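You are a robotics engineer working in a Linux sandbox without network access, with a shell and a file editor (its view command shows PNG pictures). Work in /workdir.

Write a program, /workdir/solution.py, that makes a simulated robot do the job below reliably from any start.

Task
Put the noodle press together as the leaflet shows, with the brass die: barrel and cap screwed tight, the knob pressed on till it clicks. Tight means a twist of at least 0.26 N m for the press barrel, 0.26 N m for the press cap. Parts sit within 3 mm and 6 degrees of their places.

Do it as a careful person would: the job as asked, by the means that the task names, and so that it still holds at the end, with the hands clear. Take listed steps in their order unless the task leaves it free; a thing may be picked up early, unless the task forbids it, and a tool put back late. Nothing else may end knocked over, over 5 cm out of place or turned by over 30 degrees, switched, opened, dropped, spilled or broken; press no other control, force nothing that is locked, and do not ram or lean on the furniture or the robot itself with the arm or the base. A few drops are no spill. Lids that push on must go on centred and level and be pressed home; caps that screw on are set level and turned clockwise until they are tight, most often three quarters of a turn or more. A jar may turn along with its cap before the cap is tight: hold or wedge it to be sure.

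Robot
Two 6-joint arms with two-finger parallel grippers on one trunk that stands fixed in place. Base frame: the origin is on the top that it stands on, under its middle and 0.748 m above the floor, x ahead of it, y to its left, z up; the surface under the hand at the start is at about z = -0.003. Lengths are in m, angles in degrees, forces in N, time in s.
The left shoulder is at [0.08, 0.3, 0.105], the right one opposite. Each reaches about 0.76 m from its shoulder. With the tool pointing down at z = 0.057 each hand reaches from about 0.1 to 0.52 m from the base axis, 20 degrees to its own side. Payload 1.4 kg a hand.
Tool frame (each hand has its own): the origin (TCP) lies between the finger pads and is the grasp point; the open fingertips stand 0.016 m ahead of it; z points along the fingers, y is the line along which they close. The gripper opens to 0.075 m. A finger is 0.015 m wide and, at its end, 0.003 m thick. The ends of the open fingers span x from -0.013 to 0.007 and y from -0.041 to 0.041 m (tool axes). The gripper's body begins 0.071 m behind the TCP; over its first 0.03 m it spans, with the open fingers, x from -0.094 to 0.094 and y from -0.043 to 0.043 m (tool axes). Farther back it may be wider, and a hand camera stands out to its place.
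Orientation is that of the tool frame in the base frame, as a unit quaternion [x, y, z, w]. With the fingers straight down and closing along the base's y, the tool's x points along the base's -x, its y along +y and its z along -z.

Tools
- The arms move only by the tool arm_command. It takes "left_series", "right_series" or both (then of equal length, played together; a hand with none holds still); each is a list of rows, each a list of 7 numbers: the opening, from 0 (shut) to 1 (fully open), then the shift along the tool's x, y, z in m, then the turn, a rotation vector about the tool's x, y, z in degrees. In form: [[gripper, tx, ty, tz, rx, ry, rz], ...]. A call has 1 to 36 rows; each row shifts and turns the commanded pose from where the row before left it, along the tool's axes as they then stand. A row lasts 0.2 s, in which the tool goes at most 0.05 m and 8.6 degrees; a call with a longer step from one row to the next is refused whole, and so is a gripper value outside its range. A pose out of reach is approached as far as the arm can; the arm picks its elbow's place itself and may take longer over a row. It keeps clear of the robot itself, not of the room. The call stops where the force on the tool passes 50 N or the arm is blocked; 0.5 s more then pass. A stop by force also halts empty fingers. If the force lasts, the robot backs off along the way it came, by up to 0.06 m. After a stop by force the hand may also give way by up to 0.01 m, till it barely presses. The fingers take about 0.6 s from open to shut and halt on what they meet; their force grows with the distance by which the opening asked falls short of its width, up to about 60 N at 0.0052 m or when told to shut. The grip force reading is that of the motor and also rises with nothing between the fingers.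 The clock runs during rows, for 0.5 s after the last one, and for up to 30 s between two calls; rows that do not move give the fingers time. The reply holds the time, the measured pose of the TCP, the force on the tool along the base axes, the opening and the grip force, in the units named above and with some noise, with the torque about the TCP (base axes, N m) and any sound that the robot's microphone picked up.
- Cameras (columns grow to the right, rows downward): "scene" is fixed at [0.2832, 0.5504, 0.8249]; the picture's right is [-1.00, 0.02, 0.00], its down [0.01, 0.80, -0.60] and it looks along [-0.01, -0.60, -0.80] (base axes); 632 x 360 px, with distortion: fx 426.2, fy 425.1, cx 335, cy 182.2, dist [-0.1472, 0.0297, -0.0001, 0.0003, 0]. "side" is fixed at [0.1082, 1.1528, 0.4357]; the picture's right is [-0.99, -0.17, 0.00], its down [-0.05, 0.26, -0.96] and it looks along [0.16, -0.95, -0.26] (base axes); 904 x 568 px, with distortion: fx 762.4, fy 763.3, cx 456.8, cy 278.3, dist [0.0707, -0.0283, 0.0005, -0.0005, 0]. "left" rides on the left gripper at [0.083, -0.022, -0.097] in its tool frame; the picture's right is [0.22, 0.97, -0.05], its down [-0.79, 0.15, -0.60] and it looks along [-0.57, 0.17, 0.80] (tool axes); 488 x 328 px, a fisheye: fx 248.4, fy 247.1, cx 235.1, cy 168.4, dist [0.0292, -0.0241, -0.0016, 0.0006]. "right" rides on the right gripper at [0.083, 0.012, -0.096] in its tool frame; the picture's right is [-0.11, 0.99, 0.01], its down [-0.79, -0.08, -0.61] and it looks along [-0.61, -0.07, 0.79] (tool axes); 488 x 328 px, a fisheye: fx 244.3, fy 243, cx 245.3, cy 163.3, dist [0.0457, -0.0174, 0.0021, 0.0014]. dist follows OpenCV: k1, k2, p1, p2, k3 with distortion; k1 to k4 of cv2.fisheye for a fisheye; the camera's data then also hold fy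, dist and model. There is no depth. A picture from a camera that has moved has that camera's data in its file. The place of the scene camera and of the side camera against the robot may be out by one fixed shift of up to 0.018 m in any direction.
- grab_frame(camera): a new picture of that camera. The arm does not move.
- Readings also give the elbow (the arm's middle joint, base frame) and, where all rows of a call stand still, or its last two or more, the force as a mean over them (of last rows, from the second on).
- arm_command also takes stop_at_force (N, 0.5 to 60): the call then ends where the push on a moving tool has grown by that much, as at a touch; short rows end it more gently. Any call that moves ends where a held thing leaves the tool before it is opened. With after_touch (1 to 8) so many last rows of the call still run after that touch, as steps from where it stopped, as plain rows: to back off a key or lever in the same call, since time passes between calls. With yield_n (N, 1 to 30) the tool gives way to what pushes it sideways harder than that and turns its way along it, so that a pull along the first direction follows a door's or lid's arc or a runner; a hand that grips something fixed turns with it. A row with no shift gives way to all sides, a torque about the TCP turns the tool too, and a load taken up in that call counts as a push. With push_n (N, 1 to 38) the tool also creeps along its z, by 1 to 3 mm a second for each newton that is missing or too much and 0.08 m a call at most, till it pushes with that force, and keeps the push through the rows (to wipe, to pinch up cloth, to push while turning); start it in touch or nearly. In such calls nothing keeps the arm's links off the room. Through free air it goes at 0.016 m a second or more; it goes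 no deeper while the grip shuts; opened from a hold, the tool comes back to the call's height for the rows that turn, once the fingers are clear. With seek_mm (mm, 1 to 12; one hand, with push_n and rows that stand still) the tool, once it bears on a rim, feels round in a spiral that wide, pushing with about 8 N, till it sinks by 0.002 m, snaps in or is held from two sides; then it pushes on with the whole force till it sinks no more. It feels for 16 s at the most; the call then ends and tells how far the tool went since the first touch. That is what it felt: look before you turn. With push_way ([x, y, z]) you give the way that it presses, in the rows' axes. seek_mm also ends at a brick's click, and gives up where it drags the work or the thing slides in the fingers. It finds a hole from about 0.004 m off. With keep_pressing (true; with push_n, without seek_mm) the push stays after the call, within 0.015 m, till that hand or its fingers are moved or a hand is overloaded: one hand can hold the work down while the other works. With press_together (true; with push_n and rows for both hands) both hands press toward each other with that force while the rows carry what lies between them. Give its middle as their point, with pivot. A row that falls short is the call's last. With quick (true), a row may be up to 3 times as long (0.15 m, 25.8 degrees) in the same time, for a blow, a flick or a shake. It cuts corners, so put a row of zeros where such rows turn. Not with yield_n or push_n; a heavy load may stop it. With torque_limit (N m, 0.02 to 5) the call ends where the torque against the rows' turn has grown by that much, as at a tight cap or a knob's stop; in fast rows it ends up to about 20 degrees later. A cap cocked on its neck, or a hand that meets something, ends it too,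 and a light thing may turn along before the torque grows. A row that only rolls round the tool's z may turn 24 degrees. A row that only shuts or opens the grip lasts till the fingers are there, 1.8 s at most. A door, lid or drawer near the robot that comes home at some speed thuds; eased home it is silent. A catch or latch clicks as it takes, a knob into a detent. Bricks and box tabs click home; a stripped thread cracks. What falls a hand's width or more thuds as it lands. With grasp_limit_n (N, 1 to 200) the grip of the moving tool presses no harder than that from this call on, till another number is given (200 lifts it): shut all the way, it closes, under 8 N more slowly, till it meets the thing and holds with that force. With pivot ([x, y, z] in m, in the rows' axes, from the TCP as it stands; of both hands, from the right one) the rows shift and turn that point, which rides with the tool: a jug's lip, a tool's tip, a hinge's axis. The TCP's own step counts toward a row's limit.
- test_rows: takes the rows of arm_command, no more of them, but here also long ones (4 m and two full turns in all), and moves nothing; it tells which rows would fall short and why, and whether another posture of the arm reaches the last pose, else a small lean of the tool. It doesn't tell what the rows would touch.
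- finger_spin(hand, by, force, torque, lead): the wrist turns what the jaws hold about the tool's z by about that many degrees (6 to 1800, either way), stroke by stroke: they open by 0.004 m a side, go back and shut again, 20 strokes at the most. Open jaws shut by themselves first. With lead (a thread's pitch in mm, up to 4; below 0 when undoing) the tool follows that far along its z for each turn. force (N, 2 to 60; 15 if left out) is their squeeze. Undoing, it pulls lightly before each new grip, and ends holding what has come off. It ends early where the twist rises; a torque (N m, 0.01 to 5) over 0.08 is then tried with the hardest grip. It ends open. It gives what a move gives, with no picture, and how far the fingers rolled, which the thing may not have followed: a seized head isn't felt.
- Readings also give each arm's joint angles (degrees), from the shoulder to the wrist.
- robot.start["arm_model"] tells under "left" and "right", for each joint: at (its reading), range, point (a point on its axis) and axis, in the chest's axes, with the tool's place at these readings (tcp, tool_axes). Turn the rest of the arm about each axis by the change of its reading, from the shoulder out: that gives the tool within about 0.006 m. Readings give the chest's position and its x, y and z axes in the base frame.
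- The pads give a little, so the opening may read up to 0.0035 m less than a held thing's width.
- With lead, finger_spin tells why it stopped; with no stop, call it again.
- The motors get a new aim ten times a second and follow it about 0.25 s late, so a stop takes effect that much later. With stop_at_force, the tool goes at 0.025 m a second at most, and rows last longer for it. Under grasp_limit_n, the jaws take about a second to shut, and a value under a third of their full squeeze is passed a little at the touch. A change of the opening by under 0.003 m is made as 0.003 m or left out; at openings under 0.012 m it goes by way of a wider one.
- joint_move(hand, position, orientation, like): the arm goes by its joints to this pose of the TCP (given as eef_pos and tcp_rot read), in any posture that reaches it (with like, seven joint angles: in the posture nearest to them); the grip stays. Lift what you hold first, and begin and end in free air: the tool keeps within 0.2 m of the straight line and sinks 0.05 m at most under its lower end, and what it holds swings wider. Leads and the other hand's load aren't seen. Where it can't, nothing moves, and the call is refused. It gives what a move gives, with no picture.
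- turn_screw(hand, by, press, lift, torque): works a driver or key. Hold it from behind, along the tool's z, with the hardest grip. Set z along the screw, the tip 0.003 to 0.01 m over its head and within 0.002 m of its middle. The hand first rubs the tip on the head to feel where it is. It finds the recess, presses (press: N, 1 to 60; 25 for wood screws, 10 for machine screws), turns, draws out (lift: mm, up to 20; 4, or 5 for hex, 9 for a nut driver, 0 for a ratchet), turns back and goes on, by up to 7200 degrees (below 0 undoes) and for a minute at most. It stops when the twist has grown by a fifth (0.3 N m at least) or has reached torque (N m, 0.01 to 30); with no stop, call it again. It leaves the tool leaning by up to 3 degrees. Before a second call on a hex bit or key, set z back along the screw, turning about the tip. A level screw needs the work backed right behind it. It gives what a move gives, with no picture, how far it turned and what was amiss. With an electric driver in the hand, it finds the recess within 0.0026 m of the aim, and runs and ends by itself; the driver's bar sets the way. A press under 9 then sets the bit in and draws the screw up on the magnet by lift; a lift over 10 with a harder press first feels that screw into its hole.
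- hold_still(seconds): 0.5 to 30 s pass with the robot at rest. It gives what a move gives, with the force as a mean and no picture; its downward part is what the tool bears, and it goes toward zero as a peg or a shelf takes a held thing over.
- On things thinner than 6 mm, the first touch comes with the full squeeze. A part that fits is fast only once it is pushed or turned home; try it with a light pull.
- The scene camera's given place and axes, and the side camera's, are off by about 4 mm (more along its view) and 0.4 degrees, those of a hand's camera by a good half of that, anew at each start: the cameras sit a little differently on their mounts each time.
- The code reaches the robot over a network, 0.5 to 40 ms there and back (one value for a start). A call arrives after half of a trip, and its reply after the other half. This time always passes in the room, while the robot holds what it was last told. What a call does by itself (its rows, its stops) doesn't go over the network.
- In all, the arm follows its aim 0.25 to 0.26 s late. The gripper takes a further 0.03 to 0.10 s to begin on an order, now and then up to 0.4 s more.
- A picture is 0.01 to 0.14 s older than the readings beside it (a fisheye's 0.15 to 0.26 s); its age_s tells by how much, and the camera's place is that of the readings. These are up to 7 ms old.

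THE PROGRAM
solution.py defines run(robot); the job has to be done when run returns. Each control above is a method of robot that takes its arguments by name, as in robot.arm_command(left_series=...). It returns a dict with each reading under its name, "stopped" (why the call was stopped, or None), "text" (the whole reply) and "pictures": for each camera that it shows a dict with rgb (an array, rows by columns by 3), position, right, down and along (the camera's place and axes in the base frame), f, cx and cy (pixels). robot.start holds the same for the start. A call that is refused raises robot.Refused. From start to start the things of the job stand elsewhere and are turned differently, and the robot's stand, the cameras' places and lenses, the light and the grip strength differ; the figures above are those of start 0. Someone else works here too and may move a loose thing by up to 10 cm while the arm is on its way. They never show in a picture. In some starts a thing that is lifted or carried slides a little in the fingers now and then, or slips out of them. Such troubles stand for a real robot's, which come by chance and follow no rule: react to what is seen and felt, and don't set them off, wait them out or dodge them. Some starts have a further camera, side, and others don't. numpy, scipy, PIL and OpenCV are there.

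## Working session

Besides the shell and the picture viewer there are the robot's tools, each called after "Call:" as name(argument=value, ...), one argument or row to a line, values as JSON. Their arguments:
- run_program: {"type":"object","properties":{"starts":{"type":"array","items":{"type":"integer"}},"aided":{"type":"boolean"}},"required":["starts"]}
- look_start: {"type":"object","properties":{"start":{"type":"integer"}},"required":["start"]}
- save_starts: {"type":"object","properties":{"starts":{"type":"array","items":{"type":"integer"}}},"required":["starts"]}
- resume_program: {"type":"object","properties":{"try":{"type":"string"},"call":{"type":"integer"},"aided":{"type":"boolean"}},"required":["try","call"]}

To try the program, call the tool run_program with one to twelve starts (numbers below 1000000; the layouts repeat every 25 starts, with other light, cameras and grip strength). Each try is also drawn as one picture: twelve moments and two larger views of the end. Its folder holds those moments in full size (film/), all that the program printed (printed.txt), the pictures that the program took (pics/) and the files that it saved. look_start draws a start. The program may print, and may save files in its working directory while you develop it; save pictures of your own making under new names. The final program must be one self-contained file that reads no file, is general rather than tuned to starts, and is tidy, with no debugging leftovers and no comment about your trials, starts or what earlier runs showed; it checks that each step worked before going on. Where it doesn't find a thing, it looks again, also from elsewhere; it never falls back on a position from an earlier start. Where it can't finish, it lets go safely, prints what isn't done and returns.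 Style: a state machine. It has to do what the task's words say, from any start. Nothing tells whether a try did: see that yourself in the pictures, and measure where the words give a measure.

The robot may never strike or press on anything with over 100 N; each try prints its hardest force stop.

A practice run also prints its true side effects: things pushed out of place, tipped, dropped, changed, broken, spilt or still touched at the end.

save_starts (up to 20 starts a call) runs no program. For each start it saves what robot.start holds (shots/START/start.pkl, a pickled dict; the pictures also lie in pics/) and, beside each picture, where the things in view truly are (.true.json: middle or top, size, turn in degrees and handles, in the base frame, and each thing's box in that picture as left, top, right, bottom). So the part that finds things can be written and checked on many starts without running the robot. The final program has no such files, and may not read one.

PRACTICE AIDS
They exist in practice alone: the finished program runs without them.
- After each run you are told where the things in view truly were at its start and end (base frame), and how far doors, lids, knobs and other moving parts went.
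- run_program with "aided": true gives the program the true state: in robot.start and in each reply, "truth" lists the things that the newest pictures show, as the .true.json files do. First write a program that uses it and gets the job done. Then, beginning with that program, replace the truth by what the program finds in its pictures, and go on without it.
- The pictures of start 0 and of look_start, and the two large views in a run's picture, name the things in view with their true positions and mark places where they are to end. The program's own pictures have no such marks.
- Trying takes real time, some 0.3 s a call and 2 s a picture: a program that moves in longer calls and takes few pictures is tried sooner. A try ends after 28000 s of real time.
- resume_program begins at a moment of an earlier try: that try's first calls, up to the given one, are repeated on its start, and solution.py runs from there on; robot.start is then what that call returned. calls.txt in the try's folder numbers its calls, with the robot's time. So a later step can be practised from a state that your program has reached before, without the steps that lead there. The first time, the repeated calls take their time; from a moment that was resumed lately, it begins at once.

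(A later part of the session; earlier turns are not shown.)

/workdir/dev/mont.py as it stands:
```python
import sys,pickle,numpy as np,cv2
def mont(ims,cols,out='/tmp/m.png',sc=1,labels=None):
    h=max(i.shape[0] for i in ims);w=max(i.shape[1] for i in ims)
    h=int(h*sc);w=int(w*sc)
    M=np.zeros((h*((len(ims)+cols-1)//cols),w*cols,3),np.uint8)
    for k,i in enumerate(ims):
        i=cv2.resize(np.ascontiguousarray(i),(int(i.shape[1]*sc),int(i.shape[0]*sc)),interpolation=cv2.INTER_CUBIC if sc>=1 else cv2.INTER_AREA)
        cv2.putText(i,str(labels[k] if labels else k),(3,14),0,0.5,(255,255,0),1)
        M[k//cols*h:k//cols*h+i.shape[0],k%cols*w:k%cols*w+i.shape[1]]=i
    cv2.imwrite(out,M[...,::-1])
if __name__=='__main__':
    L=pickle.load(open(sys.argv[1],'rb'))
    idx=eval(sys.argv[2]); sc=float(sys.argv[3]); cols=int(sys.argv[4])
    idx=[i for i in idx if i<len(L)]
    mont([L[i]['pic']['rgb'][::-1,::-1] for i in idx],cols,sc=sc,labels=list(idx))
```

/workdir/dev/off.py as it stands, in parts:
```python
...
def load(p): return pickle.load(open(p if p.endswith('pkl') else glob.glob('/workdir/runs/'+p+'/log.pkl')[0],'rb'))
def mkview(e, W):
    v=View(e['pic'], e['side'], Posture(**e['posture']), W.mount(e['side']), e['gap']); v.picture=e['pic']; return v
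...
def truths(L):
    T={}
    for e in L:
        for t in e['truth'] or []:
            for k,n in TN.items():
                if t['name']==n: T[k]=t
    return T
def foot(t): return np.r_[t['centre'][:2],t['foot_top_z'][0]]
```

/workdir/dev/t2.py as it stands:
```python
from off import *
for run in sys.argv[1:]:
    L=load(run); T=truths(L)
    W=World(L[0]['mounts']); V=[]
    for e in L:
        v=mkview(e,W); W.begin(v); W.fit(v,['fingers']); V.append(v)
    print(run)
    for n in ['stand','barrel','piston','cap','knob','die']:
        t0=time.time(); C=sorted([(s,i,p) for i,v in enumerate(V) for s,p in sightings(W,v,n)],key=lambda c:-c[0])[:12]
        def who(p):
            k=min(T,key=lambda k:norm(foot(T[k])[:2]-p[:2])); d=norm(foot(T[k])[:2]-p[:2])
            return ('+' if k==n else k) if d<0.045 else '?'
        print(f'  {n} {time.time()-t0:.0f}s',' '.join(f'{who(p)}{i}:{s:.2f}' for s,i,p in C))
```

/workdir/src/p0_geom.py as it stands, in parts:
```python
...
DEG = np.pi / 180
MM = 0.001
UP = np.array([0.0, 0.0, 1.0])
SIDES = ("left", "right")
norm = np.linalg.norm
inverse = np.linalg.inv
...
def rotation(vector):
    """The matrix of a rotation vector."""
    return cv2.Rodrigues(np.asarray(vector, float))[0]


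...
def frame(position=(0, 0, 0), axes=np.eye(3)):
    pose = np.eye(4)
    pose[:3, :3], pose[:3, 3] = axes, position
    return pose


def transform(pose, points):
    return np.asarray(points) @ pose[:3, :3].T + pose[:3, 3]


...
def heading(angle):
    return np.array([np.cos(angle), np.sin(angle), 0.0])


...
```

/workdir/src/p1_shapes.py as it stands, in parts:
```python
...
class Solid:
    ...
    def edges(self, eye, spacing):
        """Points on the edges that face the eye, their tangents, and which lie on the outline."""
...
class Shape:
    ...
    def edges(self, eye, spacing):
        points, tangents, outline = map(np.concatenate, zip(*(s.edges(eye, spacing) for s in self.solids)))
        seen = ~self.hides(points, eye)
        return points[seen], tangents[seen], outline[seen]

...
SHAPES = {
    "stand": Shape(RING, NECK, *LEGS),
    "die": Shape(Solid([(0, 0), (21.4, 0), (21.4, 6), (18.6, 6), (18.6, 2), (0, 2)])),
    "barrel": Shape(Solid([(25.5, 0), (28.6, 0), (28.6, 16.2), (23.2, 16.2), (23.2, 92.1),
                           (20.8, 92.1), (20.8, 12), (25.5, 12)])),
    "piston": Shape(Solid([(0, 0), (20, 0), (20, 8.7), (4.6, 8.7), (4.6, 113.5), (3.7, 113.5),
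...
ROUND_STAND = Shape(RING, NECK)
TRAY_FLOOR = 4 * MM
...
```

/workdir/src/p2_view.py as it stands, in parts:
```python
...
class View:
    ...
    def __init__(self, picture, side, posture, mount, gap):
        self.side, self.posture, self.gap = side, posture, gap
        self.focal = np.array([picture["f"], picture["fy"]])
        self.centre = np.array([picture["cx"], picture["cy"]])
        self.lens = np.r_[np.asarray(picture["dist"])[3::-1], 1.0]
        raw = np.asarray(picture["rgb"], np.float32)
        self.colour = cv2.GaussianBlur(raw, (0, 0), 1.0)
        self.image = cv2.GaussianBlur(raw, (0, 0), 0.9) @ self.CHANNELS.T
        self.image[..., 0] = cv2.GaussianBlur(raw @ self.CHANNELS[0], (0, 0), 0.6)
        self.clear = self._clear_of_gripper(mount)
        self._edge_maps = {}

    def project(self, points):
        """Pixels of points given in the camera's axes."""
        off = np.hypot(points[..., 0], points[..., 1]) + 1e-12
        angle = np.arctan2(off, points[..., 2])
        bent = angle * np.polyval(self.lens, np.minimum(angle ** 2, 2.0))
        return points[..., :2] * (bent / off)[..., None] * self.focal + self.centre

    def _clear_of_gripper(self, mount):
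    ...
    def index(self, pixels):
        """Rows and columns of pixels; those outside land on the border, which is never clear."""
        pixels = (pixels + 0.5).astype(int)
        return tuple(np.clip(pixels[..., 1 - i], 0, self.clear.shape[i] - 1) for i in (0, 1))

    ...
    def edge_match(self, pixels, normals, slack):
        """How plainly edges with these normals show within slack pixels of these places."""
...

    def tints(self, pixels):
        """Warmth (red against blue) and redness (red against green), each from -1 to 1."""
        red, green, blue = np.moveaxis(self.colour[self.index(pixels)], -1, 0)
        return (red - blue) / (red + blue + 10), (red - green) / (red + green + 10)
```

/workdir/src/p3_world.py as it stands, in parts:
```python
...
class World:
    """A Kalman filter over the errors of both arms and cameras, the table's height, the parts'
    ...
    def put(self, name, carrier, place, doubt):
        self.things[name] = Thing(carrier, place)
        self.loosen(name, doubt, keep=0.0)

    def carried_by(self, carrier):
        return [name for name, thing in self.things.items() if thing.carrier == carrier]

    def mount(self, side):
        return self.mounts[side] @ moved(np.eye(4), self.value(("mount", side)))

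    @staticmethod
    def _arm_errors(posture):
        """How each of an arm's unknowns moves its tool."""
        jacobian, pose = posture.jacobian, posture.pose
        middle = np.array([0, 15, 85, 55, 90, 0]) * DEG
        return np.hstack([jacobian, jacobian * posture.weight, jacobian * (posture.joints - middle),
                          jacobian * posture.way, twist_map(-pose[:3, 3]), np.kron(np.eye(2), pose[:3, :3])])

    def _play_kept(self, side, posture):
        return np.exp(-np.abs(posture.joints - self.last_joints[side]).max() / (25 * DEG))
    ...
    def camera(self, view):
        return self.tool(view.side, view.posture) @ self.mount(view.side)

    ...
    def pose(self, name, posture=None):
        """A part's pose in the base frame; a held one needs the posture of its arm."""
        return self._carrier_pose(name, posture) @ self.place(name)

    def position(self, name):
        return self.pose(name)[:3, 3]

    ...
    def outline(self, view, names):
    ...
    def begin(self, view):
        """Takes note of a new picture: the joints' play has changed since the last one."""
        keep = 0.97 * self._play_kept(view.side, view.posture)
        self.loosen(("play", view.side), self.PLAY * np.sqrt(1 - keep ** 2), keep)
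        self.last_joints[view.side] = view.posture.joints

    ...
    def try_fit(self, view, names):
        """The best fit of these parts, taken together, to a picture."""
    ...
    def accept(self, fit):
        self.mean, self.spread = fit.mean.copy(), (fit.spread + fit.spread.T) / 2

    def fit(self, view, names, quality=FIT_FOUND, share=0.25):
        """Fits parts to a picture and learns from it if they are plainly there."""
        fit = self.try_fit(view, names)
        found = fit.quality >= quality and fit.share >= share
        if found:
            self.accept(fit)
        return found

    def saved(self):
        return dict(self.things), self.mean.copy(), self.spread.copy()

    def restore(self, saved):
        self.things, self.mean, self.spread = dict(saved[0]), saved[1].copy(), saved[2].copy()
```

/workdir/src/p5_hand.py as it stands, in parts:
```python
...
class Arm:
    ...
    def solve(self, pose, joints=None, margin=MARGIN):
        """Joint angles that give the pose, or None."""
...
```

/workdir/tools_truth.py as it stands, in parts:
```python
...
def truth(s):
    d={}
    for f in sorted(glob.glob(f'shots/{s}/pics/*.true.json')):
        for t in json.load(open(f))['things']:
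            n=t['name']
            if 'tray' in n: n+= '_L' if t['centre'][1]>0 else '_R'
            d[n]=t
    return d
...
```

View /tmp/m.png

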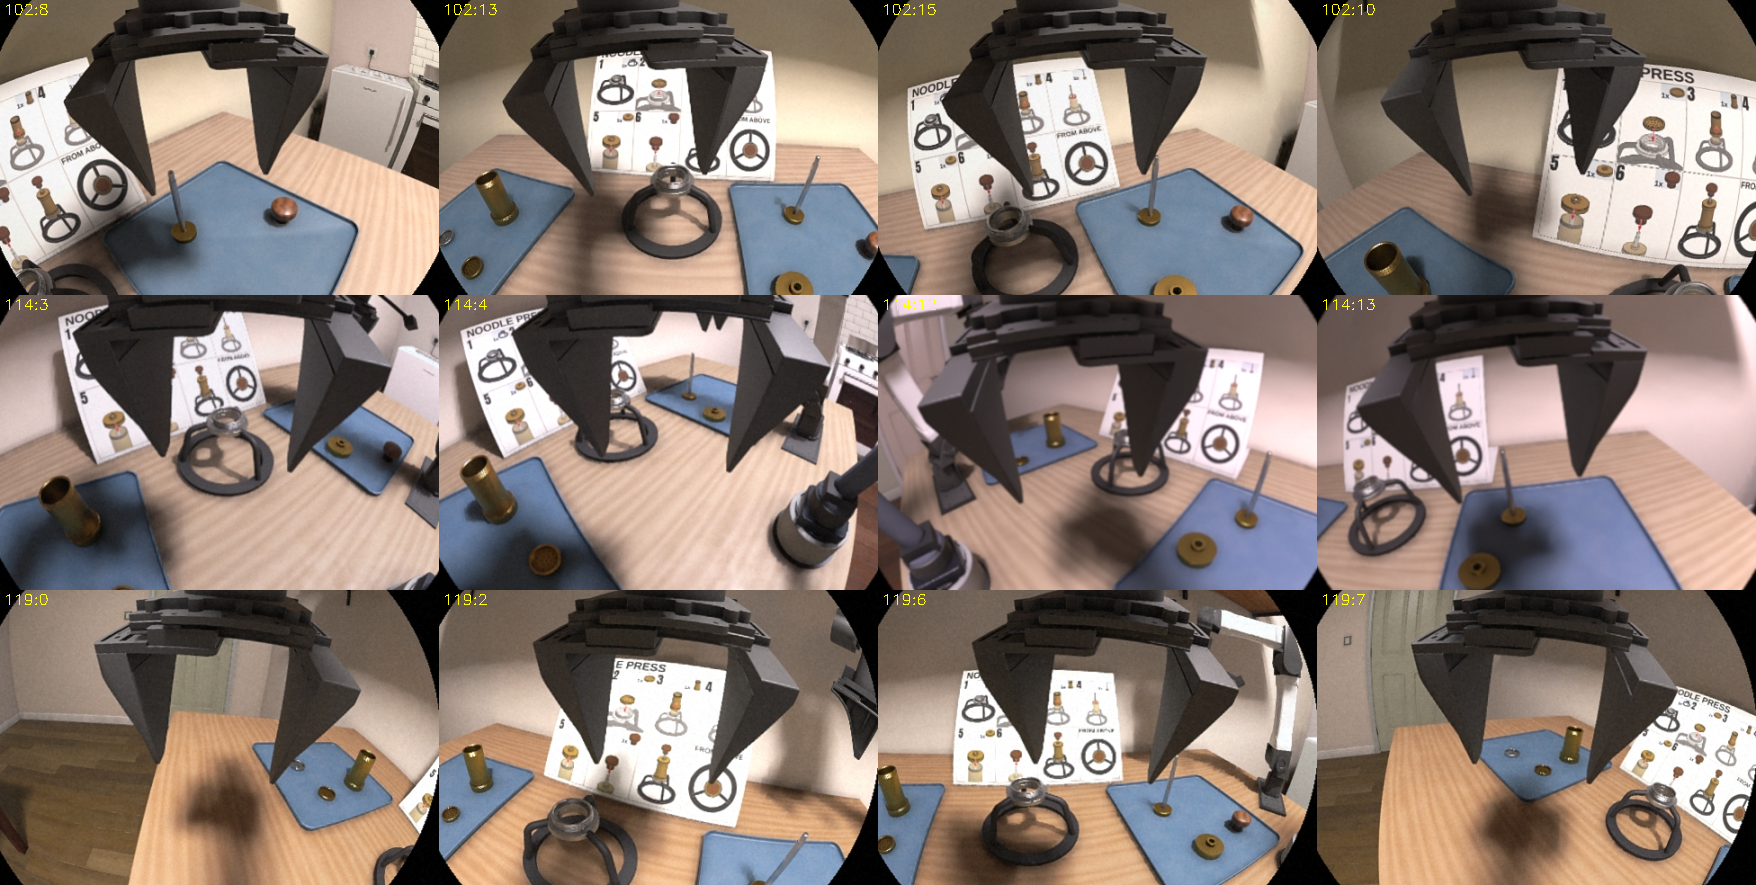

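```bash
cd /workdir/dev; cat > t3.py <<'EOF'
from off import *
rows=[]
SHAPES['star']=SHAPES['die']
for run in ['009_start101','009_start102','009_start108','009_start114','009_start117','009_start119']:
    L=load(run); T=truths(L)
    W=World(L[0]['mounts'])
    for n in SHAPES:
        t=T[n]; p=foot(t); p[2]=0 if n=='stand' else TRAY_FLOOR
        W.put(n,'table',frame(p,rotation(UP*(t['yaw']-30)*DEG)),[.001,.001,0,0,0,5*DEG] if n=='stand' else [.001,.001,.0003,0,0,0])
    R={}
    for i,e in enumerate(L):
        v=mkview(e,W); W.begin(v); W.fit(v,['fingers'])
        m=(cv2.erode(np.uint8(~v.clear),np.ones((15,15)))>0)&(v.colour.max(2)>12)
        grey=np.median(v.colour[m]/v.colour[m].mean(1,keepdims=True),0)
        R.setdefault((e['side'],'grey'),[]).append(np.r_[grey,0,0])
        for n in SHAPES:
            if W.fit(v,[n],share=0.8):
                cam=W.camera(v); pose=W.pose(n); sh=ROUND_STAND if n=='stand' else SHAPES[n]
                P,_,o=sh.edges(transform(inverse(pose),cam[:3,3]),.004); P=P[o]*W.size; out=P*[1,1,0]/norm(P[:,:2],axis=1,keepdims=True)
                r=[]
                for k in(-.005,.007):
                    px=v.project(transform(inverse(cam)@pose,P+k*out)); c=v.colour[v.index(px)][v.clear[v.index(px)]]/grey
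                    r.append([np.median((c[:,0]-c[:,2])/(c[:,0]+c[:,2]+10)),np.median((c[:,0]-c[:,1])/(c[:,0]+c[:,1]+10)),np.median(c.mean(1))])
                R.setdefault((e['side'],n),[]).append(np.r_[r[0][:2],r[1][:2],r[1][2]/255])
    for s in SIDES:
        print(run,s,'grey',np.median(R[s,'grey'],0)[:3],np.std(R[s,'grey'],0)[:3])
    rows.append(R)
for n in SHAPES:
    print(n)
    for R in rows:
        print('   ',' | '.join(str(np.median(R[s,n],0))+'+-'+str(np.std(R[s,n],0)[:3]) for s in SIDES if (s,n) in R))
EOF
python3 t3.py
```

```text
009_start101 left grey [1.18 0.97 0.84] [0.01 0.   0.01]
009_start101 right grey [1.11 1.   0.89] [0.01 0.   0.01]
009_start102 left grey [1.12 0.99 0.9 ] [0.01 0.   0.02]
009_start102 right grey [1.12 0.99 0.89] [0.01 0.   0.01]
009_start108 left grey [1.11 0.99 0.91] [0.02 0.   0.01]
009_start108 right grey [1.12 0.99 0.89] [0.01 0.   0.  ]
009_start114 left grey [1.07 0.97 0.95] [0. 0. 0.]
009_start114 right grey [1.12 0.95 0.92] [0.01 0.   0.01]
009_start117 left grey [1.09 1.02 0.89] [0.01 0.   0.01]
009_start117 right grey [1.09 0.94 0.97] [0.01 0.   0.01]
009_start119 left grey [1.12 0.99 0.89] [0.01 0.   0.01]
009_start119 right grey [1.17 0.95 0.87] [0.01 0.   0.01]
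stand
    [0.   0.   0.06 0.02 0.23]+-[0.02 0.01 0.02] | [ 0.03 -0.    0.05  0.    0.28]+-[0.01 0.   0.01]
    [ 0.01  0.01 -0.01  0.    0.32]+-[0. 0. 0.] | [-0.01 -0.    0.04  0.02  0.33]+-[0.02 0.01 0.02]
    [-0.01  0.    0.03  0.02  0.24]+-[0.03 0.02 0.01]
    [0.01 0.01 0.04 0.02 0.48]+-[0.01 0.01 0.01] | [0.01 0.01 0.03 0.02 0.47]+-[0.01 0.   0.01]
    [0.02 0.01 0.06 0.03 0.44]+-[0.01 0.   0.01] | [0.04 0.03 0.07 0.04 0.42]+-[0. 0. 0.]
    [0.   0.01 0.04 0.02 0.37]+-[0.02 0.01 0.03] | [0.07 0.05 0.1  0.06 0.44]+-[0.   0.   0.01]
die
    [ 0.36  0.09 -0.25 -0.13  0.38]+-[0.01 0.01 0.  ] | [-0.06 -0.04 -0.15 -0.08  0.31]+-[0.03 0.01 0.05]
    [ 0.33  0.07 -0.28 -0.15  0.54]+-[0.02 0.01 0.01] | [ 0.33  0.07 -0.24 -0.13  0.39]+-[0.04 0.02 0.01]
    [ 0.43  0.1  -0.23 -0.13  0.28]+-[0.03 0.01 0.01] | [ 0.14  0.02 -0.13 -0.07  0.24]+-[0. 0. 0.]
    [ 0.4   0.13 -0.17 -0.09  0.32]+-[0.08 0.05 0.08] | [ 0.06  0.01 -0.22 -0.1   0.38]+-[0.03 0.01 0.01]
    [ 0.39  0.14 -0.25 -0.13  0.34]+-[0. 0. 0.] | [ 0.05  0.01 -0.21 -0.12  0.43]+-[0.05 0.02 0.  ]
    [ 0.19  0.05 -0.26 -0.13  0.51]+-[0.05 0.01 0.01] | [ 0.02 -0.   -0.15 -0.08  0.42]+-[0.03 0.01 0.  ]
barrel
    [ 0.21  0.04 -0.25 -0.13  0.36]+-[0.03 0.01 0.  ] | [ 0.12  0.03 -0.06 -0.03  0.35]+-[0.02 0.01 0.05]
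    [ 0.17  0.02 -0.27 -0.14  0.53]+-[0.05 0.03 0.03] | [ 0.2   0.04 -0.21 -0.11  0.34]+-[0.02 0.02 0.02]
    [ 0.2   0.02 -0.24 -0.13  0.38]+-[0.   0.   0.01]
    [ 0.22  0.07 -0.18 -0.09  0.46]+-[0.03 0.02 0.04] | [ 0.14  0.03 -0.19 -0.08  0.42]+-[0. 0. 0.]
    [ 0.18  0.02 -0.22 -0.12  0.45]+-[0.03 0.01 0.04]
    [ 0.16  0.01 -0.23 -0.12  0.5 ]+-[0.02 0.01 0.04] | [ 0.16  0.04 -0.07 -0.04  0.45]+-[0.01 0.   0.04]
piston
    [-0.04 -0.02 -0.25 -0.12  0.45]+-[0.03 0.02 0.01] | [-0.04 -0.04 -0.25 -0.13  0.43]+-[0.01 0.01 0.02]
    [-0.01 -0.01 -0.11 -0.06  0.35]+-[0.02 0.01 0.02] | [-0.04 -0.02 -0.24 -0.13  0.54]+-[0.01 0.   0.01]
    [-0.06 -0.03 -0.26 -0.14  0.5 ]+-[0.02 0.   0.02] | [-0.06 -0.03 -0.24 -0.13  0.45]+-[0.05 0.02 0.01]
    [ 0.01 -0.01 -0.21 -0.11  0.49]+-[0. 0. 0.] | [-0.04 -0.02 -0.16 -0.07  0.42]+-[0.02 0.01 0.04]
    [-0.01 -0.01 -0.23 -0.12  0.57]+-[0.01 0.   0.03] | [-0.06 -0.03 -0.23 -0.14  0.52]+-[0.01 0.01 0.01]
    [-0.01 -0.02 -0.27 -0.13  0.6 ]+-[0.02 0.01 0.01] | [-0.04 -0.02 -0.22 -0.12  0.53]+-[0.02 0.01 0.02]
cap
    [ 0.35  0.07 -0.27 -0.14  0.43]+-[0.03 0.01 0.01] | [ 0.21  0.04 -0.25 -0.13  0.43]+-[0.05 0.02 0.01]
    [-0.02 -0.03 -0.24 -0.13  0.55]+-[0.06 0.03 0.01]
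    [ 0.26  0.07 -0.25 -0.14  0.49]+-[0.07 0.02 0.  ] | [ 0.3   0.07 -0.24 -0.13  0.44]+-[0. 0. 0.]
    [ 0.16  0.04 -0.18 -0.09  0.38]+-[0.04 0.01 0.  ] | [ 0.31  0.06 -0.19 -0.08  0.31]+-[0.03 0.01 0.05]
    [ 0.09  0.02 -0.21 -0.1   0.37]+-[0.06 0.02 0.01] | [ 0.34  0.11 -0.23 -0.13  0.36]+-[0.   0.   0.01]
    [ 0.3   0.05 -0.28 -0.14  0.57]+-[0.04 0.01 0.02] | [ 0.23  0.05 -0.23 -0.13  0.53]+-[0.04 0.02 0.01]
knob
    [ 0.22  0.15 -0.27 -0.14  0.41]+-[0.02 0.01 0.  ] | [ 0.18  0.12 -0.24 -0.12  0.4 ]+-[0.03 0.01 0.  ]
    [-0.03  0.02 -0.17 -0.07  0.52]+-[0.04 0.02 0.01] | [ 0.18  0.12 -0.23 -0.11  0.51]+-[0.   0.   0.01]
    [ 0.19  0.12 -0.26 -0.15  0.48]+-[0.03 0.01 0.01] | [ 0.19  0.09 -0.24 -0.13  0.46]+-[0.03 0.01 0.01]
    [ 0.01  0.04 -0.15 -0.08  0.36]+-[0.03 0.02 0.03]
    [ 0.17  0.12 -0.2  -0.09  0.41]+-[0.03 0.02 0.03] | [ 0.26  0.17 -0.17 -0.1   0.17]+-[0. 0. 0.]
    [ 0.19  0.11 -0.27 -0.13  0.56]+-[0.07 0.03 0.01] | [ 0.18  0.13 -0.23 -0.12  0.48]+-[0.04 0.02 0.01]
star
    [-0.06 -0.03 -0.26 -0.13  0.38]+-[0.01 0.01 0.  ] | [-0.15 -0.08 -0.19 -0.1   0.32]+-[0.07 0.03 0.08]
    [-0.09 -0.04 -0.3  -0.16  0.51]+-[0.03 0.01 0.01] | [-0.1  -0.04 -0.25 -0.13  0.37]+-[0.01 0.01 0.01]
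    [-0.06 -0.04 -0.24 -0.14  0.35]+-[0.04 0.02 0.03] | [-0.17 -0.08 -0.22 -0.11  0.38]+-[0.   0.   0.01]
    [-0.03 -0.01 -0.26 -0.13  0.45]+-[0.01 0.01 0.  ] | [-0.14 -0.06 -0.24 -0.11  0.37]+-[0.01 0.   0.  ]
    [-0.06 -0.02 -0.28 -0.15  0.41]+-[0.02 0.01 0.03] | [-0.11 -0.06 -0.22 -0.13  0.35]+-[0.02 0.01 0.01]
    [-0.14 -0.07 -0.27 -0.14  0.49]+-[0.01 0.01 0.  ] | [-0.12 -0.07 -0.2  -0.11  0.44]+-[0. 0. 0.]
```

```bash
cd /workdir; cat tools_truth.py; python3 -c "
from tools_truth import truth
import numpy as np
N=['press stand','brass die','press barrel','press piston','press cap','wooden knob']
for s in range(40):
    T=truth(s)
    if isinstance(T,dict): D=T
    else: D={t['name']:t for t in T}
    o=[]
    for n in N:
        k=[v for kk,v in D.items() if (kk if isinstance(kk,str) else kk[0])==n]
        if not k: o.append('      ---      '); continue
        c=np.array(k[0]['centre'][:2]); o.append('(%.2f %5.2f %2.0f/%2.0f)'%(*c,100*np.hypot(*(c-[.06,.3])),100*np.hypot(*(c-[.06,-.3]))))
    print('%2d'%s,' '.join(o))
"
```

```text
import json,glob,pickle
def truth(s):
    d={}
    for f in sorted(glob.glob(f'shots/{s}/pics/*.true.json')):
        for t in json.load(open(f))['things']:
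            n=t['name']
            if 'tray' in n: n+= '_L' if t['centre'][1]>0 else '_R'
            d[n]=t
    return d
if __name__=='__main__':
  for s in range(40):
    d=truth(s)
    st=pickle.load(open(f'shots/{s}/start.pkl','rb'))
    print('==',s,list(st['pictures']),st['pictures']['scene']['position'],st['pictures']['scene']['along'],st['pictures']['scene']['rgb'].shape,st['left_eef_pos'])
    for n,t in sorted(d.items()): print('   ',n,t['centre'],t['size'],t['yaw'],t['tilt'],t['foot_top_z'],{k:v for k,v in t.items() if k not in ('name','centre','size','yaw','tilt','foot_top_z','box')})
 0 (0.39  0.03 43/46) (0.27  0.26 21/60) (0.40  0.29 34/68) (0.38 -0.20 60/34) (0.22 -0.19 51/19) (0.29 -0.32 66/23)
 1 (0.28  0.36 23/70) (0.10  0.61 31/91) (0.23  0.65 39/97) (0.34  0.07 36/46) (0.27  0.07 30/43) (0.18  0.11 23/43)
 2 (0.35 -0.30 67/29) (0.21  0.01 33/35) (0.34  0.01 40/42) (0.33 -0.51 86/34) (0.19 -0.45 76/20) (0.21 -0.62 94/36)
 3 (0.36  0.05 39/47) (0.25  0.33 19/66) (0.39  0.37 33/75) (0.37 -0.20 59/33) (0.21 -0.16 48/21) (0.23 -0.27 60/17)
 4 (0.39  0.10 39/52) (0.22  0.33 17/65) (0.33  0.39 28/74) (0.43 -0.08 53/44) (0.30 -0.09 45/32) (0.35 -0.25 62/29)
 5 (0.41  0.09 41/52) (0.25  0.31 19/64) (0.37  0.36 31/73) (0.36 -0.18 57/32) (0.20 -0.16 48/20) (0.30 -0.30 64/24)
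 6 (0.30  0.29 24/64) (0.15  0.50 22/80) (0.26  0.57 34/89) (0.34  0.07 36/46) (0.18  0.11 23/42) (0.25  0.08 29/43)
 7 (0.33  0.17 30/54) (0.27  0.37 22/70) (0.37  0.42 33/78) (0.40 -0.18 59/36) (0.33 -0.13 51/31) (0.24 -0.21 54/20)
 8 (0.35  0.29 29/66) (0.33  0.53 35/87) (0.43  0.56 45/94) (0.33 -0.04 43/38) (0.12 -0.10 40/21) (0.24  0.03 33/37)
 9 (0.43  0.23 38/65) (0.39  0.48 37/85) (0.48  0.50 47/90) (0.40  0.06 42/50) (0.27  0.06 32/42) (0.34 -0.06 45/37)
10 (0.42  0.20 38/62) (0.36  0.47 34/83) (0.50  0.47 47/88) (0.36 -0.06 47/38) (0.22 -0.05 38/30) (0.22  0.04 30/38)
11 (0.34  0.09 36/48) (0.24  0.31 19/64) (0.36  0.31 30/68) (0.40 -0.13 55/38) (0.30 -0.18 54/27) (0.30 -0.28 63/24)
12 (0.46  0.22 41/65) (0.39  0.55 41/91) (0.51  0.54 51/96) (0.41 -0.03 48/44) (0.33  0.06 37/45) (0.24 -0.03 37/32)
13 (0.36  0.10 36/50) (0.21  0.32 15/64) (0.36  0.34 31/71) (0.39 -0.17 58/35) (0.34 -0.11 49/34) (0.22 -0.18 51/20)
14 (0.39  0.01 44/45) (0.25  0.25 19/59) (0.37  0.27 32/65) (0.38 -0.24 63/33) (0.28 -0.20 54/24) (0.18 -0.28 59/13)
15 (0.30  0.38 26/72) (0.12  0.61 31/91) (0.25  0.66 41/98) (0.34  0.15 32/53) (0.18 -0.01 33/31) (0.18  0.10 24/41)
16 (0.40  0.05 42/49) (0.31  0.34 25/69) (0.43  0.31 38/72) (0.38 -0.18 58/35) (0.25 -0.15 49/24) (0.20 -0.30 61/14)
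17 (0.37  0.08 38/49) (0.30  0.34 25/68) (0.40  0.36 34/74) (0.39 -0.17 57/35) (0.24 -0.30 63/18) (0.20 -0.15 47/21)
18 (0.36  0.19 32/57) (0.23  0.41 20/73) (0.33  0.43 30/78) (0.43 -0.08 53/43) (0.32 -0.14 51/30) (0.27 -0.19 54/24)
19 (0.47  0.20 42/65) (0.56  0.46 53/91) (0.67  0.42 62/94) (0.33 -0.01 41/39) (0.21  0.04 30/37) (0.16 -0.06 37/26)
20 (0.43  0.12 41/56) (0.51  0.45 47/87) (0.61  0.39 55/88) (0.35 -0.04 45/39) (0.22 -0.05 38/30) (0.15  0.01 30/32)
21 (0.40  0.12 39/55) (0.22  0.32 16/64) (0.35  0.36 30/73) (0.41 -0.11 54/40) (0.34 -0.08 47/36) (0.28 -0.21 56/23)
22 (0.41  0.10 41/53) (0.30  0.37 25/71) (0.42  0.37 37/76) (0.41 -0.13 55/39) (0.28 -0.13 48/27) (0.29 -0.20 55/25)
23 (0.44  0.25 38/67) (0.36  0.49 36/85) (0.50  0.48 48/89) (0.40  0.00 45/45) (0.32  0.04 37/43) (0.19  0.02 31/35)
24 (0.38  0.10 38/51) (0.29  0.34 23/68) (0.38  0.39 34/76) (0.41 -0.16 57/37) (0.32 -0.20 56/28) (0.22 -0.30 62/16)
25 (0.39  0.03 43/46) (0.27  0.26 21/60) (0.40  0.29 34/68) (0.38 -0.20 60/34) (0.22 -0.19 51/19) (0.29 -0.32 66/23)
26 (0.28  0.36 23/70) (0.10  0.61 31/91) (0.23  0.65 39/97) (0.34  0.07 36/46) (0.27  0.07 30/43) (0.18  0.11 23/43)
27 (0.35 -0.30 67/29) (0.21  0.01 33/35) (0.34  0.01 40/42) (0.33 -0.51 86/34) (0.19 -0.45 76/20) (0.21 -0.62 94/36)
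28 (0.36  0.05 39/47) (0.25  0.33 19/66) (0.39  0.37 33/75) (0.37 -0.20 59/33) (0.21 -0.16 48/21) (0.23 -0.27 60/17)
29 (0.39  0.10 39/52) (0.22  0.33 17/65) (0.33  0.39 28/74) (0.43 -0.08 53/44) (0.30 -0.09 45/32) (0.35 -0.25 62/29)
30 (0.41  0.09 41/52) (0.25  0.31 19/64) (0.37  0.36 31/73) (0.36 -0.18 57/32) (0.20 -0.16 48/20) (0.30 -0.30 64/24)
31 (0.30  0.29 24/64) (0.15  0.50 22/80) (0.26  0.57 34/89) (0.34  0.07 36/46) (0.18  0.11 23/42) (0.25  0.08 29/43)
32 (0.33  0.17 30/54) (0.27  0.37 22/70) (0.37  0.42 33/78) (0.40 -0.18 59/36) (0.33 -0.13 51/31) (0.24 -0.21 54/20)
33 (0.35  0.29 29/66) (0.33  0.53 35/87) (0.43  0.56 45/94) (0.33 -0.04 43/38) (0.12 -0.10 40/21) (0.24  0.03 33/37)
34 (0.43  0.23 38/65) (0.39  0.48 37/85) (0.48  0.50 47/90) (0.40  0.06 42/50) (0.27  0.06 32/42) (0.34 -0.06 45/37)
35 (0.42  0.20 38/62) (0.36  0.47 34/83) (0.50  0.47 47/88) (0.36 -0.06 47/38) (0.22 -0.05 38/30) (0.22  0.04 30/38)
36 (0.34  0.09 36/48) (0.24  0.31 19/64) (0.36  0.31 30/68) (0.40 -0.13 55/38) (0.30 -0.18 54/27) (0.30 -0.28 63/24)
37 (0.46  0.22 41/65) (0.39  0.55 41/91) (0.51  0.54 51/96) (0.41 -0.03 48/44) (0.33  0.06 37/45) (0.24 -0.03 37/32)
38 (0.36  0.10 36/50) (0.21  0.32 15/64) (0.36  0.34 31/71) (0.39 -0.17 58/35) (0.34 -0.11 49/34) (0.22 -0.18 51/20)
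39 (0.39  0.01 44/45) (0.25  0.25 19/59) (0.37  0.27 32/65) (0.38 -0.24 63/33) (0.28 -0.20 54/24) (0.18 -0.28 59/13)
```

```bash
cd /workdir/src; python3 - <<'EOF'
s=open('p2_view.py').read()
s=s.replace("""        self.clear = self._clear_of_gripper(mount)
""","""        self.clear = self._clear_of_gripper(mount)
        gripper = self.colour[(cv2.erode(np.uint8(~self.clear), np.ones((15, 15))) > 0) & (self.colour.max(2) > 12)]
        self.colour /= np.median(gripper / gripper.mean(1, keepdims=True), axis=0)
""")
a=s.index("    def tints")
s=s[:a]+'''    def colours(self, pixels):
        """Colours at pixels, balanced so that the gripper is grey."""
        return self.colour[self.index(pixels)]


'''
open('p2_view.py','w').write(s)
EOF
cat > p4_find.py <<'EOF'
# ----------------------------------------------------------------------------------- finding

BODY_HEIGHTS = {"stand": 9 * MM, "die": 4 * MM, "barrel": 40 * MM, "piston": 8 * MM, "cap": 11 * MM, "knob": 27 * MM}


def floor_of(name):
    return 0.0 if name == "stand" else TRAY_FLOOR


def ramp(value, nought, one):
    return np.clip((value - nought) / (one - nought), 0, 1)


def warmth_of(colour):
    return (colour[..., 0] - colour[..., 2]) / (colour[..., 0] + colour[..., 2] + 10)


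def body_points(name):
    """Points of a part at which its colour is taken."""
    radius = SHAPES[name].radius * (0.89 if name == "stand" else 0.6)
    return np.array([radius * heading(angle) + BODY_HEIGHTS[name] * UP for angle in np.arange(8) * 45 * DEG])


def colour_match(view, name, pixels):
    """From 0 to 1: whether the pixels are grey like the stand, red like the knob, or brass."""
    seen = view.clear[view.index(pixels)][..., None] + 1e-6
    colour = (view.colours(pixels) * seen).sum(-2) / seen.sum(-2)
    if name == "stand":
        return ramp(np.abs(warmth_of(colour)), 0.14, 0.06) * ramp(colour.mean(-1), 190, 120)
    red, green, blue = np.moveaxis(colour, -1, 0)
    redness = ramp((red - green) / np.maximum(red - blue, 1), 0.5, 0.65)
    return ramp(warmth_of(colour), 0, 0.14) * (0.2 + 0.8 * (redness if name == "knob" else 1 - redness))


def sightings(world, view, name):
    """Scores and places on the table where a picture seems to show this part upright."""
    camera = world.camera(view)
    shape = ROUND_STAND if name == "stand" else SHAPES[name]
    height = camera[2, 3] - world.table - floor_of(name)
    large = shape.height > 0.05
    step, slack = (4 if large else 3) / view.focal[0], 3 if large else 2
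    scores, places = [np.zeros(0)], [np.zeros((0, 3))]
    for dip in np.arange(step, 72 * DEG, step):
        foot = np.array([height * np.tan(dip), 0, -height])
        turns = Rotation.from_rotvec(np.arange(0, 2 * np.pi, step / np.sin(dip))[:, None] * UP).as_matrix()
        middles = view.project(turns @ (foot + UP * shape.height / 3) @ camera[:3, :3])
        turns = turns[((middles > 0) & (middles < view.clear.shape[::-1])).all(1)]
        into = np.float32(turns.transpose(0, 2, 1) @ camera[:3, :3])
        colour = colour_match(view, name, view.project((body_points(name) + foot) @ into))
        turns, into, colour = turns[colour > 0.1], into[colour > 0.1], colour[colour > 0.1]
        for size in world.size * np.array([0.95, 1, 1.05] if large else [1]) if len(turns) else []:
            points, tangents, outer = shape.edges(-foot / size, 10 * MM if large else 4 * MM)
            points, tangents = points[outer] * size, tangents[outer]
            outward = points * [1, 1, 0] / norm(points[:, :2], axis=1, keepdims=True)
            pixels, ahead, around = (view.project(np.float32(points + foot + nudge) @ into)
                                     for nudge in (0, MM * tangents, 12 * MM * outward))
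            seen = view.clear[view.index(pixels)]
            edges = view.edge_match(pixels, (ahead - pixels)[..., ::-1] * [1, -1], slack)
            edges = (edges * seen).sum(1) / np.maximum(seen.sum(1), 0.8 * len(points))
            on_tray = (ramp(warmth_of(view.colours(around)), -0.03, -0.12) * seen).sum(1) / (seen.sum(1) + 1)
            ground = 1 if name == "stand" else 0.6 + 0.4 * on_tray
            scores.append(edges * ground * (0.3 + 0.7 * colour) * (1.15 - 0.4 * norm(foot)))
            places.append((turns @ foot + camera[:3, 3]) * [1, 1, 0])
    scores, places, found = np.concatenate(scores), np.vstack(places), []
    for other in world.carried_by("table"):
        room = max(SHAPES[other].radius, shape.radius) + 10 * MM
        scores[norm((places - world.position(other))[:, :2], axis=1) < room] = 0
    while len(found) < 3 and scores.any():
        best = scores.argmax()
        found.append((scores[best], places[best]))
        scores[norm(places - places[best], axis=1) < 0.03] = 0
    return found


EOF
cd ../dev; export OMP_NUM_THREADS=1 OPENBLAS_NUM_THREADS=1; (python3 t2.py 009_start101 009_start102 009_start108 > /tmp/a.txt 2>&1 & python3 t2.py 009_start114 009_start117 009_start119 > /tmp/b.txt 2>&1; wait); cat /tmp/a.txt /tmp/b.txt | cut -c1-130
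```

```text
009_start101
  stand 9s +7:0.88 +5:0.85 +1:0.78 ?11:0.74 +14:0.73 +14:0.69 +11:0.68 +11:0.62 +10:0.61 ?1:0.60 ?2:0.60 ?2:0.59
  barrel 3s +0:0.82 +7:0.76 +0:0.49 ?2:0.49 +7:0.47 +7:0.46 +0:0.45 ?6:0.40 ?6:0.39 +11:0.38 ?4:0.38 ?5:0.37
  piston 3s +2:0.81 +3:0.72 +13:0.67 +1:0.66 +10:0.66 +5:0.65 +14:0.63 +12:0.62 +6:0.62 +9:0.61 ?6:0.47 ?3:0.47
  cap 2s +11:0.79 +13:0.78 +5:0.76 +4:0.75 +12:0.74 +6:0.74 +3:0.73 +14:0.71 +1:0.50 barrel7:0.47 barrel0:0.46 ?0:0.44
  knob 2s +3:0.92 +5:0.86 +4:0.81 +6:0.80 +11:0.76 +14:0.63 +13:0.61 ?6:0.50 ?7:0.47 ?3:0.46 ?0:0.43 ?5:0.40
  die 2s piston9:0.84 piston5:0.81 piston10:0.79 piston6:0.77 +7:0.77 piston4:0.77 piston3:0.77 +0:0.75 piston1:0.75 piston14:0.75
009_start102
  stand 7s +13:0.88 +11:0.87 +12:0.86 +9:0.86 +15:0.85 ?4:0.74 +6:0.72 ?6:0.71 ?4:0.67 +14:0.65 +2:0.61 ?4:0.61
  barrel 2s +13:0.79 +12:0.78 +11:0.77 +10:0.76 +3:0.74 +2:0.70 +6:0.69 +5:0.67 +4:0.67 +14:0.60 ?13:0.57 ?10:0.55
  piston 2s +15:0.75 +8:0.75 +9:0.68 +13:0.65 ?2:0.53 ?5:0.47 ?4:0.46 die11:0.45 ?11:0.44 ?3:0.44 cap3:0.44 ?15:0.43
  cap 2s +3:0.62 ?11:0.61 ?10:0.57 ?11:0.54 ?13:0.53 +13:0.53 ?10:0.53 ?12:0.52 ?15:0.50 ?10:0.49 ?2:0.49 barrel11:0.46
  knob 1s +8:0.85 +15:0.65 ?10:0.52 ?13:0.52 ?8:0.51 ?14:0.50 ?15:0.50 ?9:0.49 ?15:0.47 ?8:0.47 +13:0.46 ?13:0.44
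  die 1s +4:0.85 +6:0.83 +11:0.82 +13:0.82 piston13:0.82 +3:0.80 +5:0.80 piston15:0.78 +14:0.78 piston9:0.76 piston8:0.76 +12:0.75
009_start108
  stand 8s +1:0.86 +5:0.84 +3:0.82 +7:0.81 +4:0.80 +14:0.79 +6:0.79 +12:0.76 +12:0.72 +14:0.70 +14:0.60 +4:0.59
  barrel 2s +1:0.79 +0:0.78 +5:0.74 +7:0.68 ?1:0.52 ?7:0.50 ?0:0.49 ?5:0.45 +5:0.43 +1:0.41 ?0:0.37 ?4:0.35
  piston 2s +11:0.76 +12:0.74 +2:0.72 +13:0.70 +3:0.69 +14:0.68 +10:0.67 +4:0.67 +9:0.65 +5:0.61 +6:0.60 cap6:0.53
  cap 1s +4:0.76 +6:0.74 +3:0.74 +12:0.72 +14:0.64 barrel0:0.60 ?0:0.52 ?6:0.51 barrel7:0.49 barrel1:0.48 barrel5:0.48 knob13:0.48
  knob 2s +6:0.73 +3:0.67 +5:0.64 +4:0.53 +11:0.49 +12:0.45 +14:0.44 ?2:0.43 ?6:0.40 +13:0.40 ?1:0.37 ?7:0.34
  die 1s piston13:0.85 piston14:0.83 +1:0.82 +5:0.80 piston9:0.80 piston1:0.79 piston3:0.79 +0:0.78 piston11:0.77 piston6:0.77 pis
009_start114
  stand 6s +2:0.86 +3:0.85 +1:0.84 +5:0.83 +14:0.80 +6:0.79 +13:0.79 +11:0.77 +12:0.73 +4:0.68 +5:0.64 +10:0.62
  barrel 3s +1:0.78 +6:0.76 +4:0.73 +7:0.73 +5:0.73 +3:0.69 ?12:0.58 +2:0.56 +10:0.54 +3:0.47 +4:0.44 +4:0.43
  piston 3s +14:0.73 +2:0.68 +13:0.67 +15:0.67 +9:0.66 +11:0.65 +12:0.62 die4:0.50 +14:0.49 +4:0.48 ?7:0.43 ?6:0.40
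  cap 2s +12:0.74 +3:0.73 +4:0.69 +6:0.64 +13:0.63 ?2:0.53 ?2:0.52 die4:0.52 ?3:0.48 barrel1:0.47 ?1:0.46 ?7:0.45
  knob 1s +3:0.72 ?6:0.49 ?2:0.43 cap12:0.32 cap13:0.31 ?4:0.30 die4:0.29 ?6:0.29 die5:0.28 cap4:0.28 cap3:0.28 ?2:0.27
  die 1s +4:0.85 piston11:0.80 +5:0.80 piston2:0.75 +11:0.74 piston12:0.72 piston9:0.72 piston13:0.69 +14:0.67 piston14:0.66 cap6:
009_start117
  stand 7s +3:0.85 +5:0.83 +4:0.82 +1:0.77 +13:0.76 +6:0.74 +10:0.70 ?12:0.67 ?12:0.60 ?10:0.58 ?12:0.57 ?5:0.57
  barrel 3s +1:0.81 +0:0.80 +5:0.75 +7:0.73 ?10:0.59 +3:0.55 ?5:0.48 +7:0.47 ?10:0.44 +0:0.43 ?3:0.42 ?0:0.42
  piston 3s +14:0.70 +10:0.70 +9:0.68 +11:0.67 +2:0.66 +12:0.66 +15:0.64 +5:0.60 ?4:0.58 die5:0.55 ?7:0.47 ?6:0.45
  cap 2s +12:0.72 +13:0.71 +3:0.68 +6:0.60 ?3:0.57 ?1:0.55 ?7:0.54 ?4:0.54 ?6:0.52 star11:0.51 ?6:0.49 ?5:0.48
  knob 2s +12:0.73 +3:0.70 +6:0.62 ?2:0.49 +4:0.44 ?4:0.36 ?7:0.31 cap12:0.31 ?4:0.30 ?3:0.29 ?7:0.29 ?6:0.29
  die 1s ?12:0.82 piston11:0.82 +5:0.80 piston2:0.78 piston9:0.76 piston14:0.74 piston5:0.72 piston15:0.69 +14:0.68 ?4:0.67 ?6:0.6
009_start119
  stand 6s +2:0.88 +4:0.84 +7:0.83 +3:0.81 +1:0.81 +5:0.81 +6:0.78 +10:0.76 +13:0.75 ?12:0.70 ?12:0.65 +5:0.54
  barrel 3s ?2:0.72 die6:0.62 ?0:0.60 ?7:0.60 ?10:0.53 die7:0.48 ?2:0.47 +2:0.47 +10:0.44 die6:0.43 ?3:0.42 ?1:0.42
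  piston 3s +3:0.72 +6:0.71 +11:0.70 +1:0.68 +4:0.67 +14:0.66 +9:0.64 +5:0.63 +12:0.63 +13:0.61 ?6:0.57 +2:0.56
  cap 2s +6:0.80 +14:0.77 +13:0.77 +11:0.72 +3:0.69 +4:0.66 +5:0.65 +12:0.62 ?6:0.51 ?7:0.46 ?2:0.45 ?1:0.44
  knob 2s +11:0.84 +3:0.81 +12:0.79 +14:0.69 +6:0.69 +4:0.61 ?2:0.38 cap3:0.37 cap4:0.36 ?11:0.34 cap11:0.33 ?7:0.32
  die 2s piston14:0.82 piston9:0.79 piston3:0.79 +0:0.79 piston11:0.78 piston1:0.78 piston4:0.76 +2:0.76 ?7:0.75 piston13:0.75 pis
```

```bash
cd /workdir/src; python3 - <<'EOF'
s=open('p3_world.py').read()
s=s.replace('''    @staticmethod
    def _guesses''','''    def pin(self, view, name):
        """Learns that a part shows in this picture about where it is now expected."""
        slopes = self.outline(view, [name]).slopes
        if len(slopes):
            shared = self.spread @ slopes.mean(0).T
            self.spread -= shared @ np.linalg.solve(slopes.mean(0) @ shared + 9 * np.eye(2), shared.T)

    @staticmethod
    def _guesses''')
open('p3_world.py','w').write(s)
s=open('p4_find.py').read()
s+='''def adopt(world, view, name, place):
    """Enters a sighting into the estimate if the whole outline of the part fits there."""
    before, trials = world.saved(), []
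    for yaw in np.arange(0, 120, 20) * DEG if name == "stand" else [0]:
        world.restore(before)
        world.begin(view)
        doubt = [0.1, 0.1, 0, 0, 0, 8 * DEG] if name == "stand" else [0.1, 0.1, 0.3 * MM, 0, 0, 0]
        world.put(name, "table", frame(place + UP * floor_of(name), rotation(UP * yaw)), doubt)
        world.pin(view, name)
        trials.append((world.try_fit(view, [name]), world.saved()))
    fit, state = max(trials, key=lambda trial: trial[0].merit)
    if fit.quality < 0.65:
        return False
    world.restore(state)
    world.accept(fit)
    return True


def find(world, views, name, near=None):
    """Looks for a part in the pictures; a sighting counts if most other pictures bear it out."""
    world.things.pop(name, None)
    seen = [(score, place, view) for view in views for score, place in sightings(world, view, name)
            if score > 0.55 or near is not None and score > 0.35 and norm((place - near)[:2]) < 0.13]
    before = world.saved()
    for _, place, view in sorted(seen, key=lambda sighting: -sighting[0])[:5]:
        if adopt(world, view, name, place):
            votes = 0.5
            for other in views:
                if other is not view:
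                    world.begin(other)
                    fit = world.try_fit(other, [name])
                    if fit.share > 0.5:
                        votes += 1 if fit.quality > 0.65 else -1
                        if fit.quality > 0.65:
                            world.accept(fit)
            if votes > 0:
                return True
        world.restore(before)
    return False


'''
open('p4_find.py','w').write(s)
EOF
cd ../dev; cat > t4.py <<'EOF'
from off import *
for run in sys.argv[1:]:
    L=load(run)[:16]; T=truths(L)
    W=World(L[0]['mounts']); V=[]
    for e in L:
        v=mkview(e,W); W.begin(v); W.fit(v,['fingers']); V.append(v)
    t0=time.time(); ok={n:find(W,V,n) for n in ['stand','barrel','piston','cap','knob','die']}
    print(run,f'{time.time()-t0:.0f}s size err %.3f'%(W.size-T['piston']['size'][2]/.1285),' '.join(n+(str(((W.position(n)-foot(T[n]))*1e3).round(0)) if ok[n] else ' MISSING') for n in ok))
EOF
export OMP_NUM_THREADS=1 OPENBLAS_NUM_THREADS=1; (python3 t4.py 009_start101 009_start102 009_start108 > /tmp/a.txt 2>&1 & python3 t4.py 009_start114 009_start117 009_start119 > /tmp/b.txt 2>&1; wait); cat /tmp/a.txt /tmp/b.txt
```

```text
009_start101 20s size err -0.015 stand[-2. -1.  4.] barrel[ 2. -2.  4.] piston[-5. -1.  4.] cap[-5.  1.  4.] knob[-4.  1.  4.] die[ 3. -2.  4.]
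009_start102 17s size err -0.002 stand[-1. -7.  1.] barrel[ 4. -6.  1.] piston[-6. -5.  1.] cap[-5. -4.  1.] knob[-7. -2.  1.] die[ 4. -2.  1.]
009_start108 16s size err -0.012 stand[ 8. -7.  6.] barrel[ 11. -11.   6.] piston[ 0. -7.  6.] cap[ 0. -1.  6.] knob[ 2. -4.  6.] die[11. -8.  6.]
009_start114 18s size err -0.012 stand[-3.  6.  7.] barrel[-11.   5.   7.] piston[2. 6. 7.] cap[1. 4. 7.] knob[4. 3. 7.] die[-8.  3.  7.]
009_start117 19s size err -0.010 stand[-5. -9.  7.] barrel[  0. -10.   7.] piston[-15.  -9.   7.] cap[-18.  -3.   7.] knob[-13.  -2.   7.] die[ 1. -7.  7.]
009_start119 17s size err -0.007 stand[ 4. -8.  6.] barrel[ 10. -13.   6.] piston[-3. -4.  6.] cap[-1. -2.  6.] knob[-3. -0.  6.] die[ 10. -11.   6.]
```

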